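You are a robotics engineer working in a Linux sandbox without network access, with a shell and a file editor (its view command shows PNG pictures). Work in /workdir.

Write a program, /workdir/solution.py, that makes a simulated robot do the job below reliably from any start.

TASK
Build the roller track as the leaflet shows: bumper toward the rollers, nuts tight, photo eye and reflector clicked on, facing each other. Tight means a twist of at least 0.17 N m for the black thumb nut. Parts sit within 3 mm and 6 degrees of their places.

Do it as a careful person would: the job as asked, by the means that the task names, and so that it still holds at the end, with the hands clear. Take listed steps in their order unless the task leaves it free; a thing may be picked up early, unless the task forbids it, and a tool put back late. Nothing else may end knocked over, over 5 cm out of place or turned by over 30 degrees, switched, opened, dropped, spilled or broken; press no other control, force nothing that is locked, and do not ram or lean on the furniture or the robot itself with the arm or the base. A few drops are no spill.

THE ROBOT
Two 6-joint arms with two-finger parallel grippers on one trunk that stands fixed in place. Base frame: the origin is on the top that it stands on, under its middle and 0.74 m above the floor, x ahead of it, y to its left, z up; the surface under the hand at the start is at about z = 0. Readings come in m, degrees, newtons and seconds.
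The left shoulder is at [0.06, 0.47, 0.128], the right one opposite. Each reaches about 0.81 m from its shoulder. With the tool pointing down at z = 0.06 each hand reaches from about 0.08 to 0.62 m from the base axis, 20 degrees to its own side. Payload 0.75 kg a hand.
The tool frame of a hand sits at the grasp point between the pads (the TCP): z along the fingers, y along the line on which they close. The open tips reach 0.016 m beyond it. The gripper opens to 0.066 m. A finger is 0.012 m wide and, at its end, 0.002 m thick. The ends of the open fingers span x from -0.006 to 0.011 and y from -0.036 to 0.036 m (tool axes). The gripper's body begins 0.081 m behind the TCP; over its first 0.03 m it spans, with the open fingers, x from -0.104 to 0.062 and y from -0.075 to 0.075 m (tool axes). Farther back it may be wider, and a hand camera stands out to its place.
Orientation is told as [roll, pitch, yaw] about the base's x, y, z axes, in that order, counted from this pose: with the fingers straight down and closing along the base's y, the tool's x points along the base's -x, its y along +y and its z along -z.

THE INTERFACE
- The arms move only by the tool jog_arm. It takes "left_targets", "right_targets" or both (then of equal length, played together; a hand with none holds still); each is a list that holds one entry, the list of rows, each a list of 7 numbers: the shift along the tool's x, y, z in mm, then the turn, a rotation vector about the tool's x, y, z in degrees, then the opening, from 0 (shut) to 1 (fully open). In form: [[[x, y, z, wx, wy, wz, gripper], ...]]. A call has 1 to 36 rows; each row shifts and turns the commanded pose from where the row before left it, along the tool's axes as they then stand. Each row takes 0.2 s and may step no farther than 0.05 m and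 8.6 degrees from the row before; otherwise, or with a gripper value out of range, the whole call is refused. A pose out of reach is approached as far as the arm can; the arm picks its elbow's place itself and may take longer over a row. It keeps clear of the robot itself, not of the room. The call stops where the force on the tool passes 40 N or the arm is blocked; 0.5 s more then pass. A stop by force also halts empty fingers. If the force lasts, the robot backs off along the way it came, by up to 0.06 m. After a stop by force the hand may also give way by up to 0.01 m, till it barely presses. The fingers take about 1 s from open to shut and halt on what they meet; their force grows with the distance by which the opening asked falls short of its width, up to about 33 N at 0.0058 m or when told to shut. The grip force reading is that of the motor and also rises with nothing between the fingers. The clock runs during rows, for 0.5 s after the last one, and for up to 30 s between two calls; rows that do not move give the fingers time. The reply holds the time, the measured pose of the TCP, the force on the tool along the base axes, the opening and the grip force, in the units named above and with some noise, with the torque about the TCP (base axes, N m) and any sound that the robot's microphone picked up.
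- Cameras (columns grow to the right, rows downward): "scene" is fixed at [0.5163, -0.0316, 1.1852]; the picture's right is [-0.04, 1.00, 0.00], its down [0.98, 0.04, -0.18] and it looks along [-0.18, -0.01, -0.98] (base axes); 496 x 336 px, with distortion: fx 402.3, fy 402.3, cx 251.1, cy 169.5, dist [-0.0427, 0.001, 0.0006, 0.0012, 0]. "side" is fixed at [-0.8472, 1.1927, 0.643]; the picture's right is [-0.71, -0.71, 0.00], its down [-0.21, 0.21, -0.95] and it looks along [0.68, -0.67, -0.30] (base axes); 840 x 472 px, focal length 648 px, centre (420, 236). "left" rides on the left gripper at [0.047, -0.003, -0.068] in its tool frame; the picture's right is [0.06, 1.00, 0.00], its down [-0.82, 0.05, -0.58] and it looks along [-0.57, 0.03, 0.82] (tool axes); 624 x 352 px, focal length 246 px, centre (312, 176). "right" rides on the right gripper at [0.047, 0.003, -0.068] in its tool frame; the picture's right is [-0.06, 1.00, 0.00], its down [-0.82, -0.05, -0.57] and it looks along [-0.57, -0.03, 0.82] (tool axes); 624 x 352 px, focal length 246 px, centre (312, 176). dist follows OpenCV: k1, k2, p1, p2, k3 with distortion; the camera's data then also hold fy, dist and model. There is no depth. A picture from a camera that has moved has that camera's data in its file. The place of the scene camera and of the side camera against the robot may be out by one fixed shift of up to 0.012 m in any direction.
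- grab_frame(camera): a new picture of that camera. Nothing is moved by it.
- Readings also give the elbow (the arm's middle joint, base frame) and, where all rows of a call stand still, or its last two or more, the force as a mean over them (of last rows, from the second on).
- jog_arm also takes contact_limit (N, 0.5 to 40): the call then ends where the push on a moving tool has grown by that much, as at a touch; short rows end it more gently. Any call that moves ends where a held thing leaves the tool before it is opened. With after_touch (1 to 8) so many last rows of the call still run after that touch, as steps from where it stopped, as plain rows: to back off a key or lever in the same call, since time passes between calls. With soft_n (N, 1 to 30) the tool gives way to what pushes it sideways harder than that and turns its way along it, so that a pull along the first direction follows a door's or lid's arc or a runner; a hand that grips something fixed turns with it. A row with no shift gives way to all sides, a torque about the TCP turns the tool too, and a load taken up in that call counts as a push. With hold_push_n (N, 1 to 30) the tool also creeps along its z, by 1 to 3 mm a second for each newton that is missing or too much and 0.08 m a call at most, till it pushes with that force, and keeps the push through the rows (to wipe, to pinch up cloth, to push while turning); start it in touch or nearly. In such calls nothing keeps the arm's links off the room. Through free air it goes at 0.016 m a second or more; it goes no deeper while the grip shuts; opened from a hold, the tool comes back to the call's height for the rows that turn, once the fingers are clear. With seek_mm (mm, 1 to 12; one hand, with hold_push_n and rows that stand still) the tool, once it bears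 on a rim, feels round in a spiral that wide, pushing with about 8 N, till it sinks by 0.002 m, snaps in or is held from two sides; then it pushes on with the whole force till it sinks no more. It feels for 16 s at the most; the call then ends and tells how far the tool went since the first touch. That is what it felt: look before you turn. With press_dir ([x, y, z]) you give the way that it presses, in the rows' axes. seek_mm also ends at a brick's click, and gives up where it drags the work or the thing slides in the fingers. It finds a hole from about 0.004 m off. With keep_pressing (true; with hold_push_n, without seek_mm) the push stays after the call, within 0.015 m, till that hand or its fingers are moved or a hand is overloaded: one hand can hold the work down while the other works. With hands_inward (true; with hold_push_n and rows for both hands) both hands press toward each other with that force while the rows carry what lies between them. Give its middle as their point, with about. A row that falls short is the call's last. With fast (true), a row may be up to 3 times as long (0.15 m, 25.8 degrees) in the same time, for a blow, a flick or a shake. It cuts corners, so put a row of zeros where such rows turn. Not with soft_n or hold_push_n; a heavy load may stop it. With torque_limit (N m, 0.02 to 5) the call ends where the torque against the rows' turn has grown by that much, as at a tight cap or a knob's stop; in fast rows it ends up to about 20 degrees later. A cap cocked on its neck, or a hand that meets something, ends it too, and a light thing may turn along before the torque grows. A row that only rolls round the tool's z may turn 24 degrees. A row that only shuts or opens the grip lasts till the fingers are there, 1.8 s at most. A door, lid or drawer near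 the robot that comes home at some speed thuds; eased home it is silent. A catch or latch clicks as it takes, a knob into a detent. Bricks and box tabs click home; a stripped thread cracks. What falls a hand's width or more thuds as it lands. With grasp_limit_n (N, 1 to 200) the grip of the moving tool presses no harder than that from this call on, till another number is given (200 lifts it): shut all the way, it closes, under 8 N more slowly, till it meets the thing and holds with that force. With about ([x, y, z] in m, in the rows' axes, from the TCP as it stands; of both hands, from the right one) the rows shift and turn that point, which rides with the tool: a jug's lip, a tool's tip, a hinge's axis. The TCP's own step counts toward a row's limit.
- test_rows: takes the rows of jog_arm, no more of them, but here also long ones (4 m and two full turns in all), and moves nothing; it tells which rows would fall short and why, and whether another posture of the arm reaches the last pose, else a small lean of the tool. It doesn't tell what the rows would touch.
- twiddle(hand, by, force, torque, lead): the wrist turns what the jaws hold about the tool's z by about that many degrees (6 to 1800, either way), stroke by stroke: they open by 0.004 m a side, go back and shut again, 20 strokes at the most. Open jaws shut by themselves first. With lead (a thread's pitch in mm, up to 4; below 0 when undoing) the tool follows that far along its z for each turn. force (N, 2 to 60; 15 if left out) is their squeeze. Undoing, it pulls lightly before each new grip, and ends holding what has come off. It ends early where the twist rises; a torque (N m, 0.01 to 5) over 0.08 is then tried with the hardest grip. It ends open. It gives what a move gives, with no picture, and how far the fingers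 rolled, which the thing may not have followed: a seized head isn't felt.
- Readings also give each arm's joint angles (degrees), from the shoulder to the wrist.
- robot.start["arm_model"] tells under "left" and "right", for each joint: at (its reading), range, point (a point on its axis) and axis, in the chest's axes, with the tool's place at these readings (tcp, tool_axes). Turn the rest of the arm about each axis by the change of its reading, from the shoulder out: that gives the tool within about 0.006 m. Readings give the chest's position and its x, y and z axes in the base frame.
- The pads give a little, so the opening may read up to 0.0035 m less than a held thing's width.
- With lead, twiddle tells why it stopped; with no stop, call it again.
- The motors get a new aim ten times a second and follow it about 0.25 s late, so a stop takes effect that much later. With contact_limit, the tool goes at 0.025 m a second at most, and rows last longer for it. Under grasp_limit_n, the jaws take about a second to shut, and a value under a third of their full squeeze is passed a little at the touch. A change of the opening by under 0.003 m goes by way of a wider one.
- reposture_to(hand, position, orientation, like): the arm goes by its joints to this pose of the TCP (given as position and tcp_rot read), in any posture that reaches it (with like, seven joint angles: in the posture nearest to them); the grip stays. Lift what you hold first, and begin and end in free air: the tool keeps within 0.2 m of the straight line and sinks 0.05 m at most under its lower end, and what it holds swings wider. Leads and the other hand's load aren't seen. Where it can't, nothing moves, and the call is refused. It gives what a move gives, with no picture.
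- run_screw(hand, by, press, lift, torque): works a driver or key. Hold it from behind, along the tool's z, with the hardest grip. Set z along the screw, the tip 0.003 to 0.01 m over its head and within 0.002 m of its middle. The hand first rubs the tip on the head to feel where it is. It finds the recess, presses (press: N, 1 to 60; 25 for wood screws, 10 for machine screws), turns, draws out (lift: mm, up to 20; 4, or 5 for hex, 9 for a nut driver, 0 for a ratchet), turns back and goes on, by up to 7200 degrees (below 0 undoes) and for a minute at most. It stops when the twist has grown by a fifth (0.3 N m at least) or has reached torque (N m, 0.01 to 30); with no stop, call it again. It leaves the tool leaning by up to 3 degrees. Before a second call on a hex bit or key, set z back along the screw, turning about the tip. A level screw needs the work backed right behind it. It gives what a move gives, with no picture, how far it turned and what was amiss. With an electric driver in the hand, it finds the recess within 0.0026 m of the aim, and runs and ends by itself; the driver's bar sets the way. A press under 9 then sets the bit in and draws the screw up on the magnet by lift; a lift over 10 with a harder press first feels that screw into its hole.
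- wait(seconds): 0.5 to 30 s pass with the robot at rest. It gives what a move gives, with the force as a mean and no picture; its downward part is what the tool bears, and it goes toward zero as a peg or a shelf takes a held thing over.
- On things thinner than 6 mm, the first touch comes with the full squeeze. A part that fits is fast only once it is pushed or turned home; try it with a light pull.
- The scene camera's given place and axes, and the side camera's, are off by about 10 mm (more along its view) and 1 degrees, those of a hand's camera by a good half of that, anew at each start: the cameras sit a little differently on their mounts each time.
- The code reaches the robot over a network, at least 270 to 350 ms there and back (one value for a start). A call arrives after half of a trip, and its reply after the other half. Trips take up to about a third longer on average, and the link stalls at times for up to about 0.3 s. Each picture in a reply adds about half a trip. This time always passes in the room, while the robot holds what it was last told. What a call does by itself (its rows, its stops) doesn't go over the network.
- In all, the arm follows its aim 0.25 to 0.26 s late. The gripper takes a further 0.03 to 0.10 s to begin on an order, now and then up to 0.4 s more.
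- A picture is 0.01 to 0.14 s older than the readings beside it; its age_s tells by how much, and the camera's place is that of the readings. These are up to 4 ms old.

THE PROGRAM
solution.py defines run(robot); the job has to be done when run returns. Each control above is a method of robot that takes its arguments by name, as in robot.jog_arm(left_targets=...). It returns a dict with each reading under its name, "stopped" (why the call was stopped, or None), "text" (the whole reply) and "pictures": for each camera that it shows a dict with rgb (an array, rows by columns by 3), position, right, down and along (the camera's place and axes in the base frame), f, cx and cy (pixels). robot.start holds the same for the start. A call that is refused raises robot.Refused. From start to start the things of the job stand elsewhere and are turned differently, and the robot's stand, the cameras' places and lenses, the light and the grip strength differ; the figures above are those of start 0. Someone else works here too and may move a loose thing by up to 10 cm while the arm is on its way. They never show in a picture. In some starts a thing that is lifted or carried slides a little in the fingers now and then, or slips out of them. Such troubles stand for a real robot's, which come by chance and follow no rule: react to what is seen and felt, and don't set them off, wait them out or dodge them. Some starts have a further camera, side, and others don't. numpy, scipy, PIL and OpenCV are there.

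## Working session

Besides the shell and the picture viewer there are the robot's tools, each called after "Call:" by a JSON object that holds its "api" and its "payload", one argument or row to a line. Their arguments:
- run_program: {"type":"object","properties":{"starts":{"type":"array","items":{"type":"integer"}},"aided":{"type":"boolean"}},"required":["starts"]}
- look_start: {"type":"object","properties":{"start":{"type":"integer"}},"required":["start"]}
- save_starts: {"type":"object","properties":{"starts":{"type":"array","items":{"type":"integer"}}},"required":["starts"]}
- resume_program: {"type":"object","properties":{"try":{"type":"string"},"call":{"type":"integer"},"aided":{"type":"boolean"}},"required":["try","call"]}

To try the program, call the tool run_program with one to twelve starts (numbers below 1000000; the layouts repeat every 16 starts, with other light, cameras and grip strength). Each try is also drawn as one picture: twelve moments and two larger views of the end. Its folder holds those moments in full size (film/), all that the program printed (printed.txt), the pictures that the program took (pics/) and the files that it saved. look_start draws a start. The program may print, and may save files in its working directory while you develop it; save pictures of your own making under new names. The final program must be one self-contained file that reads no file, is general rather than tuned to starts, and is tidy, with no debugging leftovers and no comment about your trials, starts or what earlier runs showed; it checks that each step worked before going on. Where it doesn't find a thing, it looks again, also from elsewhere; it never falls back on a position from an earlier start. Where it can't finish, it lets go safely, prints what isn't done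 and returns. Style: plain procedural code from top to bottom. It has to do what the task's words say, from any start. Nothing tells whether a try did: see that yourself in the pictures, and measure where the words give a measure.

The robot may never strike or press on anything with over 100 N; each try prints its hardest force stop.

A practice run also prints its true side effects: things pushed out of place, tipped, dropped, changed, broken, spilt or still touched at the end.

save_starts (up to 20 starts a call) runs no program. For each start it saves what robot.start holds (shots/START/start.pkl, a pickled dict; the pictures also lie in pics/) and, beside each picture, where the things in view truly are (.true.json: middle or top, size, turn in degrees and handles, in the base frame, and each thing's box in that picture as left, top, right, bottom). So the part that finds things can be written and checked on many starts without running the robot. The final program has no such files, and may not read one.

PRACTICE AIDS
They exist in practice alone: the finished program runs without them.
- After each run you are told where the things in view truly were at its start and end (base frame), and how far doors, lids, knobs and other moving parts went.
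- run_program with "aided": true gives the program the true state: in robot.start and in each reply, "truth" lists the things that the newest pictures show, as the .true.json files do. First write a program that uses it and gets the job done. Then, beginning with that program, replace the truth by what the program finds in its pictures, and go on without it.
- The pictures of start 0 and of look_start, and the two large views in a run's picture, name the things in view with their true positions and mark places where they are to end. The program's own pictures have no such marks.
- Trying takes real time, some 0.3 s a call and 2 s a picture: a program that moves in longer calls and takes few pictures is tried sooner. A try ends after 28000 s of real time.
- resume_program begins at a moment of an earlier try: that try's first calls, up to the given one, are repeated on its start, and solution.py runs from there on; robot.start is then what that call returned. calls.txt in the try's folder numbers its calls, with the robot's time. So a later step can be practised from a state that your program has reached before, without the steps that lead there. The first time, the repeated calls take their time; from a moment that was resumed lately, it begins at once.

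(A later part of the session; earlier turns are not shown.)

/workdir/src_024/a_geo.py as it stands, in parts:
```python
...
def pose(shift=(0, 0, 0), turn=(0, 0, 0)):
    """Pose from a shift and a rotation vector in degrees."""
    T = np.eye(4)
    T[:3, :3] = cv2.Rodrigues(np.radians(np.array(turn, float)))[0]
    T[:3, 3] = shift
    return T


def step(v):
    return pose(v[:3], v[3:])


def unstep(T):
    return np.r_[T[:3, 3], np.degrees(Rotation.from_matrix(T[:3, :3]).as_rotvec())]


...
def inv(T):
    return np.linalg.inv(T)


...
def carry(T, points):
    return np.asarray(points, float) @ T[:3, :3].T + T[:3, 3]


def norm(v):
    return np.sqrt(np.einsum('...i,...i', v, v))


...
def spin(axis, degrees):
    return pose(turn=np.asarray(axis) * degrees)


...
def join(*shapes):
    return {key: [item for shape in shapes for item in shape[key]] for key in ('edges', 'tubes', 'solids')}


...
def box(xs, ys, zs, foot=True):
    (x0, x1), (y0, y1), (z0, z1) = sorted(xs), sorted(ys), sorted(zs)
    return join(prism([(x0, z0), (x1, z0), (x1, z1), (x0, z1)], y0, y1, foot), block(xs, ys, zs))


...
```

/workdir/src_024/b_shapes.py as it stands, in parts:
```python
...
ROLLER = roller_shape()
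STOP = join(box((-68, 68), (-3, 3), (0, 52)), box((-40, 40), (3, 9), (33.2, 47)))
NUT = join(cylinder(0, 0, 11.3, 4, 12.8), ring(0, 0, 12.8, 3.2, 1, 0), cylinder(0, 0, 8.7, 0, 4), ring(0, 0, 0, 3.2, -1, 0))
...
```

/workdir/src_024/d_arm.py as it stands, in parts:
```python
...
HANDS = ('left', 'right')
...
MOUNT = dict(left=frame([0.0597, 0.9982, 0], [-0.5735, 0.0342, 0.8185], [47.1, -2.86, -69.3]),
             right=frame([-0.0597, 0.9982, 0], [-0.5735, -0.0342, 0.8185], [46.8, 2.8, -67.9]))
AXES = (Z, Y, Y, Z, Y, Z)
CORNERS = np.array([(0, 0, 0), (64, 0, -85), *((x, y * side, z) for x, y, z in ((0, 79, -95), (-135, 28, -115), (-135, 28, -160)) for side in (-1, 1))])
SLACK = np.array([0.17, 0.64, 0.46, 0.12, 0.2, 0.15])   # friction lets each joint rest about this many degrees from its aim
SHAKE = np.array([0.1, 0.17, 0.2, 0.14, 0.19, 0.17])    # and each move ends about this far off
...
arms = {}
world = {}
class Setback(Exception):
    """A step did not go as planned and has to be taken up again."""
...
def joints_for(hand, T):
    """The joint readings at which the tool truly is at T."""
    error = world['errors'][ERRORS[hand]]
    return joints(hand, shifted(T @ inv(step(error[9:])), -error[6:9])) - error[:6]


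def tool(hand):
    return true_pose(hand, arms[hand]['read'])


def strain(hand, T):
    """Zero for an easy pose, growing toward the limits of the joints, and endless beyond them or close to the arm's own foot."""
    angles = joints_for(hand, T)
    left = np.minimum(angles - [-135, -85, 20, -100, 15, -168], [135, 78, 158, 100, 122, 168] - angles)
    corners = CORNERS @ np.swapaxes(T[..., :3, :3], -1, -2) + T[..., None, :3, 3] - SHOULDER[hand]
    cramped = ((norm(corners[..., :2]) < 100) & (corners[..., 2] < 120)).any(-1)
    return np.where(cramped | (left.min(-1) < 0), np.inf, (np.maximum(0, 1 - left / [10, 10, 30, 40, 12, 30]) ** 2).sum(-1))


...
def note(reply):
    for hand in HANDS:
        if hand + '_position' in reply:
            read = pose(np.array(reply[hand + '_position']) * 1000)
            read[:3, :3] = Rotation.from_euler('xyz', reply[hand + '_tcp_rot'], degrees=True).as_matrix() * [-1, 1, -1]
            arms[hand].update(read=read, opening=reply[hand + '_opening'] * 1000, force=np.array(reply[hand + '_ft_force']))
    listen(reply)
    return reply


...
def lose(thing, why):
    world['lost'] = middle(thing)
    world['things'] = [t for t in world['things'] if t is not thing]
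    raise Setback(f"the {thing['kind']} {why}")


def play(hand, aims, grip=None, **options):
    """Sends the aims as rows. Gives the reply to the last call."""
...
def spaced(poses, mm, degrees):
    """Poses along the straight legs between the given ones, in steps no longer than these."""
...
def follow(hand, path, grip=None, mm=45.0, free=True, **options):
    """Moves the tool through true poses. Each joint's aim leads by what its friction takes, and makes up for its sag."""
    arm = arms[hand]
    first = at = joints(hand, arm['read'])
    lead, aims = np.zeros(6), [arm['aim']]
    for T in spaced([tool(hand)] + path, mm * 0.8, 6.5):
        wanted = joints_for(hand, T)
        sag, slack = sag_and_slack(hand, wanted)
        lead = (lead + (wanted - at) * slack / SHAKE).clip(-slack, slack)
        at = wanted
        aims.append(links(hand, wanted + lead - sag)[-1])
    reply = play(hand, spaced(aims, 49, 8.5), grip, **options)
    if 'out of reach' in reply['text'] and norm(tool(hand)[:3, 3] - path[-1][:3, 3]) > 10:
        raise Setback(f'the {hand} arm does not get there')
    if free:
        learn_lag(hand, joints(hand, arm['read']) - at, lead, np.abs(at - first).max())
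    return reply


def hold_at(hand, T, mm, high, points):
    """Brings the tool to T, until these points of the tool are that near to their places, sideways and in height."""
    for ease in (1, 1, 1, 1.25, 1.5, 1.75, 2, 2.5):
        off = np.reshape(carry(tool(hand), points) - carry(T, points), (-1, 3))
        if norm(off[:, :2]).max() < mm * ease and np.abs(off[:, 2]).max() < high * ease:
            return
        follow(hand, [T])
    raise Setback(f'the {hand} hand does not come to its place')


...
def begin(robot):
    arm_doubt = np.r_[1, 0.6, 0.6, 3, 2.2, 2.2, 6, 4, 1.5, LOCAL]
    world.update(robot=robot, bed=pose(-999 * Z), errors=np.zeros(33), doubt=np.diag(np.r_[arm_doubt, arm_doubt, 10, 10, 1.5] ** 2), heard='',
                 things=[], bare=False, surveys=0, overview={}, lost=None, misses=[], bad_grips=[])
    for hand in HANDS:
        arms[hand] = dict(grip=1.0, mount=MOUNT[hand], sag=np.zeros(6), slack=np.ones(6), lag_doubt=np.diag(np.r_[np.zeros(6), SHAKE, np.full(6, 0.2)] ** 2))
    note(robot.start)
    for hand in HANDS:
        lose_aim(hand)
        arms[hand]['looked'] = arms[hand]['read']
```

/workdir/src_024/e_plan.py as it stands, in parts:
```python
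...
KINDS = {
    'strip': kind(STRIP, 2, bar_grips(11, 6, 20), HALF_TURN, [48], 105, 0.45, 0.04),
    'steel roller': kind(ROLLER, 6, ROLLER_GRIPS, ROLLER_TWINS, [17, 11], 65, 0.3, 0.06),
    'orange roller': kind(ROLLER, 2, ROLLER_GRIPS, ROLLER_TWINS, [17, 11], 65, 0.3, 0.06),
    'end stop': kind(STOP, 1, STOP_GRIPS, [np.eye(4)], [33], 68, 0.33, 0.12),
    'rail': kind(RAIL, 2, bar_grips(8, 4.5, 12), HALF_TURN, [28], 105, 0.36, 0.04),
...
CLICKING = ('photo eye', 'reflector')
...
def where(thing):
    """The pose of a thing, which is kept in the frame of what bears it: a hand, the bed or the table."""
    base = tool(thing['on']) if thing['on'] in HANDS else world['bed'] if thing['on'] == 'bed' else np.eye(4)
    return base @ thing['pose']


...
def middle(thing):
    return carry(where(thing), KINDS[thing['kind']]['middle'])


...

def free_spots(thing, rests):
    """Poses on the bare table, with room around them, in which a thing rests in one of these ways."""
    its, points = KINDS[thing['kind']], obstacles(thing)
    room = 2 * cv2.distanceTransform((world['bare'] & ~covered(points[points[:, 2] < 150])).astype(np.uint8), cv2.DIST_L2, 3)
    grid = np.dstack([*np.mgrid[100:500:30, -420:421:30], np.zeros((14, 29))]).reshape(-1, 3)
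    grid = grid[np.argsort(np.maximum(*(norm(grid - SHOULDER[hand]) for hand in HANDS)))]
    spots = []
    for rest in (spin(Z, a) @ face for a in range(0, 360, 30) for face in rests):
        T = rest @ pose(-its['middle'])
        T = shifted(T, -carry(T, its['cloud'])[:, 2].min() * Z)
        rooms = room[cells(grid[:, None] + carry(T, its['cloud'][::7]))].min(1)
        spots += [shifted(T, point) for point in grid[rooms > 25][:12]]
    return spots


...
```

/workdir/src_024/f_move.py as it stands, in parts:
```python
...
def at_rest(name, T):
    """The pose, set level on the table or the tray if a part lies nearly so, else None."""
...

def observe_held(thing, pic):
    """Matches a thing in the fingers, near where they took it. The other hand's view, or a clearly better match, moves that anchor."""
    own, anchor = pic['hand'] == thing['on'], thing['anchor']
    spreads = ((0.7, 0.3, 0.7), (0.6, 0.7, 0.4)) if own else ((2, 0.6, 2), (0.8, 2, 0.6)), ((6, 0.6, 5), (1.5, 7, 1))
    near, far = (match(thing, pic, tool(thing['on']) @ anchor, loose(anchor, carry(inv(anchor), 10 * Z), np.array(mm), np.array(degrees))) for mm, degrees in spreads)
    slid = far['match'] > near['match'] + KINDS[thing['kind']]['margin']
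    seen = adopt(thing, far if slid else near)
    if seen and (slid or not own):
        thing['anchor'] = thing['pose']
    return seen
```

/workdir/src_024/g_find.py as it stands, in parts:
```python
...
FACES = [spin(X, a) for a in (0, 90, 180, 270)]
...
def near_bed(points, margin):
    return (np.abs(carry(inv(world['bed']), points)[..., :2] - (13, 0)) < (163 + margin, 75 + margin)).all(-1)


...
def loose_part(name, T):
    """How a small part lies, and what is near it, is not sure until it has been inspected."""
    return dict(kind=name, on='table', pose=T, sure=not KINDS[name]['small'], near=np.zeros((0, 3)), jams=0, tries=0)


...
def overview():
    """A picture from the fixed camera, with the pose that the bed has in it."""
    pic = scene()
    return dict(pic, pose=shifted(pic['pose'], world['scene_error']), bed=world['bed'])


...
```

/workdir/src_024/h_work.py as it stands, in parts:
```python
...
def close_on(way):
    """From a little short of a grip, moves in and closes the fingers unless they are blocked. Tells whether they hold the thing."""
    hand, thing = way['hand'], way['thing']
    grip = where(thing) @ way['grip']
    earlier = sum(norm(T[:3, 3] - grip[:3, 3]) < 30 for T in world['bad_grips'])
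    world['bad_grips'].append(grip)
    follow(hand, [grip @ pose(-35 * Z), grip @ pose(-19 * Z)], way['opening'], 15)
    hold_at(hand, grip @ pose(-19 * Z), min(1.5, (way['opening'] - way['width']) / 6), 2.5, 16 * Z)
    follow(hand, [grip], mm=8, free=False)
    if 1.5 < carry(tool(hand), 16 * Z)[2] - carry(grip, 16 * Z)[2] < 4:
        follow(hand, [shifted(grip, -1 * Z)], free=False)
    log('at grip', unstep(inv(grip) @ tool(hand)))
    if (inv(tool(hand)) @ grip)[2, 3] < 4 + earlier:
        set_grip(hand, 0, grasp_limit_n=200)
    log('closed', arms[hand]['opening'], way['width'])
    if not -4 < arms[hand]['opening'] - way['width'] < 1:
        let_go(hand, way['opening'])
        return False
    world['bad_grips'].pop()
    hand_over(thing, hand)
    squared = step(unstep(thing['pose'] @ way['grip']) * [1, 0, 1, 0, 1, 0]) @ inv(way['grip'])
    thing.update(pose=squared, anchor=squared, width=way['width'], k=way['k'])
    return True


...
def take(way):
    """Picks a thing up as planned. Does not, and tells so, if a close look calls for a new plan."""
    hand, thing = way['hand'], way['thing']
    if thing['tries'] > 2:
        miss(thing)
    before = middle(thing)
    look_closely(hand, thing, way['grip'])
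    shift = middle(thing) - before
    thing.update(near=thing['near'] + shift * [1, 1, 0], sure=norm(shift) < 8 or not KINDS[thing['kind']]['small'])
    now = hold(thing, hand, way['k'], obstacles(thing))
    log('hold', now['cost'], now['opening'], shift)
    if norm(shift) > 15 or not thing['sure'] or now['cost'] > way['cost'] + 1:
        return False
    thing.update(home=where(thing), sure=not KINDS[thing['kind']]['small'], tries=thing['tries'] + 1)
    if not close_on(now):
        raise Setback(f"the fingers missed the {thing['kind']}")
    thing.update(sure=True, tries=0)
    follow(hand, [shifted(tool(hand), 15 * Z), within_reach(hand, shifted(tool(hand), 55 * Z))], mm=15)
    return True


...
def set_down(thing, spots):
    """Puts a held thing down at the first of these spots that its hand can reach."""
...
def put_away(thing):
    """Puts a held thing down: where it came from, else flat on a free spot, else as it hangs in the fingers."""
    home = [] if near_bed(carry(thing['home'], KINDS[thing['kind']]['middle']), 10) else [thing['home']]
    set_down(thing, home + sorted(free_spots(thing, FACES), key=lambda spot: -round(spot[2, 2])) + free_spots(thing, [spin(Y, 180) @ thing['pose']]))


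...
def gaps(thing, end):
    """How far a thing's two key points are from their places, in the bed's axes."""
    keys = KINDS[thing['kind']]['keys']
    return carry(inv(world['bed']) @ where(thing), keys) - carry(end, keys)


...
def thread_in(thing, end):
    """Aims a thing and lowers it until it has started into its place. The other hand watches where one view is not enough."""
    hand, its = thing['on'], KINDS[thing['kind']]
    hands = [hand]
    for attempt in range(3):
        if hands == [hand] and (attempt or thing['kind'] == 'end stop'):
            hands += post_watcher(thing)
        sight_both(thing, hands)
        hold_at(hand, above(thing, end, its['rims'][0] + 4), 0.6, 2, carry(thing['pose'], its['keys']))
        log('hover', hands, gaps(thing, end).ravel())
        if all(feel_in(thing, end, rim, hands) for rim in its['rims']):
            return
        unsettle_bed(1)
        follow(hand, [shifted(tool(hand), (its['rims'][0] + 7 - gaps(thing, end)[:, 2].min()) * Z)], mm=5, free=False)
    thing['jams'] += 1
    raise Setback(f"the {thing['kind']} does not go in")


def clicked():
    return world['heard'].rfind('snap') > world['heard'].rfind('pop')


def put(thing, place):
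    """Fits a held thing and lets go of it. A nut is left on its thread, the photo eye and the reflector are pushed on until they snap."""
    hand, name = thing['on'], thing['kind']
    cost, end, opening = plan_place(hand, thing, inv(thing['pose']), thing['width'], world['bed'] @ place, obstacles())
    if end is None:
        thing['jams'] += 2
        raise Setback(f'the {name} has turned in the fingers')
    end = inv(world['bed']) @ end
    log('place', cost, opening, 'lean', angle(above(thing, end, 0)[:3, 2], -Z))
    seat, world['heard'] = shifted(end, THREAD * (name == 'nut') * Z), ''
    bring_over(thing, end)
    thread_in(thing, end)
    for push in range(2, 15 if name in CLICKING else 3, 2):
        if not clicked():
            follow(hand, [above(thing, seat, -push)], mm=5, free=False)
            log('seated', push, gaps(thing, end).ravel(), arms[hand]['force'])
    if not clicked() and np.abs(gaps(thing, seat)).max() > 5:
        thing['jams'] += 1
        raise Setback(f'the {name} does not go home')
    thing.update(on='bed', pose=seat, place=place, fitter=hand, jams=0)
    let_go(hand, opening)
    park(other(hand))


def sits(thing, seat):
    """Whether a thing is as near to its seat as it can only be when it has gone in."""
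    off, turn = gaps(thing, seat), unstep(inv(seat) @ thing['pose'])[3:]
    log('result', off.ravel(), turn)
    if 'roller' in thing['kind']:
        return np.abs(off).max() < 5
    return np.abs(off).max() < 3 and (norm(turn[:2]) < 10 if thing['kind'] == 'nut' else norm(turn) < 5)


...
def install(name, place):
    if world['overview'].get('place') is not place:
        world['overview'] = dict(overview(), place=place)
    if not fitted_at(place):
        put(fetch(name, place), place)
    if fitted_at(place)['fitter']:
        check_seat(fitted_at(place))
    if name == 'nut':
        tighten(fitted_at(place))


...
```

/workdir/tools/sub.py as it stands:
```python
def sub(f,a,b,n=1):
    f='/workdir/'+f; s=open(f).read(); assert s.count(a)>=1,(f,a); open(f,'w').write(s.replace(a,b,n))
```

View /workdir/v/a.png

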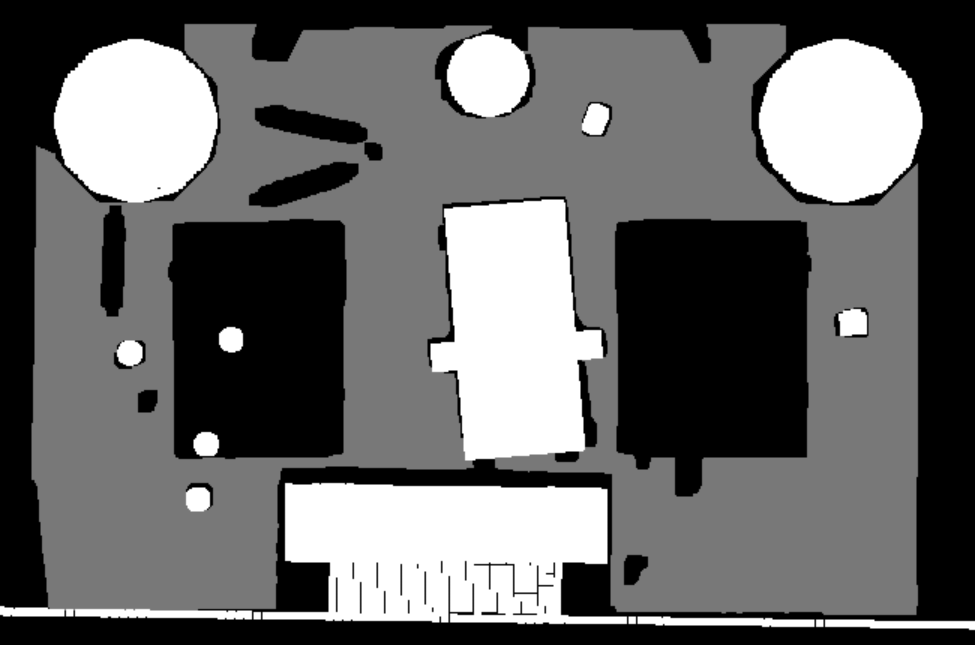

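```bash
cd /workdir && cat > /tmp/e2.py <<'EOF'
exec(open('tools/sub.py').read())
sub('src/b_shapes.py', "STOP = join(box((-68, 68), (-3, 3), (0, 52)), box((-40, 40), (3, 9), (33.2, 47)))", "STOP = join(box((-67.2, 67.2), (-3, 3), (0, 51.8)), box((-39.5, 39.5), (3, 9), (33.2, 47)))")
sub('src/d_arm.py', "for x, y, z in ((0, 79, -95), (-135, 28, -115), (-135, 28, -160)) for side in (-1, 1))])", "for x, y, z in ((22, 79, -60), (-22, 79, -60), (-135, 28, -115), (-135, 28, -160)) for side in (-1, 1))])")
sub('src/d_arm.py', '''    """Zero for an easy pose, growing toward the limits of the joints, and endless beyond them or close to the arm's own foot."""''',
'''    """Zero for an easy pose. It grows where the arm was stopped before and toward the joints' limits, and is endless beyond them or by the arm's foot."""''')
sub('src/d_arm.py', '''    return np.where(cramped | (left.min(-1) < 0), np.inf, (np.maximum(0, 1 - left / [10, 10, 30, 40, 12, 30]) ** 2).sum(-1))''',
'''    stopped = sum(2 * np.exp(-norm((angles - then) / [12, 12, 12, 20, 20, 35]) ** 2) for then in arms[hand]['stops'])
    return np.where(cramped | (left.min(-1) < 0), np.inf, stopped + (np.maximum(0, 1 - left / [10, 10, 30, 40, 12, 30]) ** 2).sum(-1))''')
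sub('src/d_arm.py', '''    reply = play(hand, spaced(aims, 49, 8.5), grip, **options)
    if 'out of reach' in reply['text'] and norm(tool(hand)[:3, 3] - path[-1][:3, 3]) > 10:
        raise Setback(f'the {hand} arm does not get there')
''', '''    arm['stops'].append(at)
    reply = play(hand, spaced(aims, 49, 8.5), grip, **options)
    if 'out of reach' in reply['text'] and norm(tool(hand)[:3, 3] - path[-1][:3, 3]) > 10:
        raise Setback(f'the {hand} arm does not get there')
    arm['stops'].pop()
''')
sub('src/d_arm.py', '''    raise Setback(f'the {hand} hand does not come to its place')''', '''    arms[hand]['stops'].append(joints_for(hand, T))
    raise Setback(f'the {hand} hand does not come to its place')''')
sub('src/d_arm.py', '''    world['things'] = [t for t in world['things'] if t is not thing]
''', '''    world['things'] = [t for t in world['things'] if t is not thing]
''')
sub('src/d_arm.py', "arms[hand] = dict(grip=1.0, mount=MOUNT[hand], sag=np.zeros(6), slack=np.ones(6), lag_doubt=np.diag(np.r_[np.zeros(6), SHAKE, np.full(6, 0.2)] ** 2))",
 "arms[hand] = dict(grip=1.0, mount=MOUNT[hand], stops=[], sag=np.zeros(6), slack=np.ones(6),\n                          lag_doubt=np.diag(np.r_[np.zeros(6), SHAKE, np.full(6, 0.2)] ** 2))")
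sub('src/h_work.py', '''        world['overview'] = dict(overview(), place=place)
''', '''        for hand in HANDS:
            arms[hand]['stops'] = []
        world['overview'] = dict(overview(), place=place)
''')
sub('src/f_move.py', '''def observe_held(thing, pic):''', '''def between_pads(T, grip):
    """A thing's pose in the tool's frame, slid and turned between the pads as near to T as it gets."""
    return step(unstep(T @ inv(grip)) * [1, 0, 1, 0, 1, 0]) @ grip


def observe_held(thing, pic):''')
sub('src/f_move.py', "        thing['anchor'] = thing['pose']\n", "        thing['anchor'] = between_pads(thing['pose'], anchor)\n")
sub('src/h_work.py', "squared = step(unstep(thing['pose'] @ way['grip']) * [1, 0, 1, 0, 1, 0]) @ inv(way['grip'])", "squared = between_pads(thing['pose'], inv(way['grip']))")
sub('src/h_work.py', '''    thing.update(home=where(thing), sure=not KINDS[thing['kind']]['small'], tries=thing['tries'] + 1)
''', '''    small = KINDS[thing['kind']]['small']
    thing.update(sure=not small, askew=small and at_rest(thing['kind'], where(thing)) is None, tries=thing['tries'] + 1)
    if not near_bed(middle(thing), 30):
        thing['home'] = [where(thing)]
''')
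sub('src/g_find.py', "near=np.zeros((0, 3)), jams=0, tries=0)", "near=np.zeros((0, 3)), home=[], jams=0, tries=0)")
sub('src/h_work.py', '''    home = [] if near_bed(carry(thing['home'], KINDS[thing['kind']]['middle']), 10) else [thing['home']]
    set_down(thing, home + sorted(free_spots(thing, FACES), key=lambda spot: -round(spot[2, 2])) + free_spots(thing, [spin(Y, 180) @ thing['pose']]))
''', '''    flat = sorted(free_spots(thing, FACES) + free_spots(thing, FACES, 12), key=lambda spot: -round(spot[2, 2]))
    set_down(thing, thing['home'] * (not thing['askew']) + flat + free_spots(thing, [spin(Y, 180) @ thing['pose']], 12))
''')
sub('src/e_plan.py', '''def free_spots(thing, rests):
    """Poses on the bare table, with room around them, in which a thing rests in one of these ways."""''', '''def free_spots(thing, rests, margin=25):
    """Poses on the bare table, with this much room around them, in which a thing rests in one of these ways."""''')
sub('src/e_plan.py', "grid[rooms > 25][:12]", "grid[rooms > margin][:12]")
sub('src/h_work.py', "if hands == [hand] and (attempt or thing['kind'] == 'end stop'):", "if hands == [hand] and (attempt or thing['jams'] or thing['askew'] or thing['kind'] == 'end stop'):")
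sub('src/h_work.py', "    if not clicked() and np.abs(gaps(thing, seat)).max() > 5:", "    if not clicked() and (name in CLICKING or np.abs(gaps(thing, seat)).max() > 5):")
sub('src/h_work.py', '''    if 'roller' in thing['kind']:
        return np.abs(off).max() < 5
    return np.abs(off).max() < 3 and (norm(turn[:2]) < 10 if thing['kind'] == 'nut' else norm(turn) < 5)
''', '''    if KINDS[thing['kind']]['small']:
        return np.abs(off).max() < 3 and norm(turn[:2]) < 10 and (abs(turn[2]) < 6 or thing['kind'] == 'nut')
    return np.abs(off).max() < (5 if 'roller' in thing['kind'] else 3.5)
''')
EOF
python /tmp/e2.py; sed -n '/def settint/,$p' tools/dv.py; grep -n "def loadp" -A8 tools/dv.py; grep -h "INSPECT" runs/02[2-4]*/log.txt | awk '{print $4}' | sort -n | awk '{printf "%.2f ", $1}' | cut -c1-600
```

```text
def settint(run):
    P=[loadp(run,k) for k in range(2,9) if glob.glob('/workdir/runs/'+run+f'*/p{k:03d}.pkl')]
    for h in HANDS: arms.setdefault(h,{})['table']=table_tint([p for p in P if p['hand']==h][-3:])
71:def loadp(run,no):
72-    d=glob.glob('/workdir/runs/'+run+'*')[0]; r=pickle.load(open(f'{d}/p{int(no):03d}.pkl','rb')); p=prepare(r['raw']); p['no']=no; p['rec']=r
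73-    if 'mount' in r: p.update(pose=r['pose'],hand=r['hand'],fingers=moved(fingers(r['opening']),inv(r['mount']))['solids'])
74-    return p
75-def ray(p,u,v): return p['pose'][:3,:3]@np.r_[(np.array([u,v])-p['centre'])/p['f'],1]
76-def ground(p,u,v,z=0): r=ray(p,u,v); o=p['pose'][:3,3]; return o+r*(z-o[2])/r[2]
77-def tri(*obs):
78-    A=np.zeros((3,3)); b=np.zeros(3)
79-    for p,u,v in obs: r=unit(ray(p,u,v)); M=np.eye(3)-np.outer(r,r); A+=M; b+=M@p['pose'][:3,3]
0.00 0.01 0.01 0.03 0.04 0.05 0.10 0.17 0.19 0.20 0.21 0.21 0.22 0.22 0.24 0.25 0.29 0.29 0.40 0.40 0.41 0.41 0.41 0.42 0.42 0.42 0.42 0.42 0.42 0.43 0.43 0.43 0.44 0.44 0.44 0.44 0.44 0.44 0.45 0.45 0.45 0.45 0.45 0.46 0.46 0.46 0.46 0.46 0.46 0.46 0.46 0.47 0.47 0.47 0.47 0.48 0.48 0.48 0.48 0.48 0.48 0.49 0.49 0.49 0.50 0.50 0.50 0.51 0.51 0.51 0.51 0.51 0.51 0.51 0.51 0.52 0.52 0.52 0.52 0.52 0.52 0.52 0.52 0.52 0.52 0.52 0.52 0.52 0.53 0.53 0.53 0.53 0.54 0.54 0.54 0.54 0.54 0.54 0.55 0.56 0.56 0.56 0.56 0.56 0.56 0.56 0.56 0.56 0.56 0.57 0.57 0.57 0.57 0.58 0.58 0.58 0.58 0.58 0.58 0.58 
```

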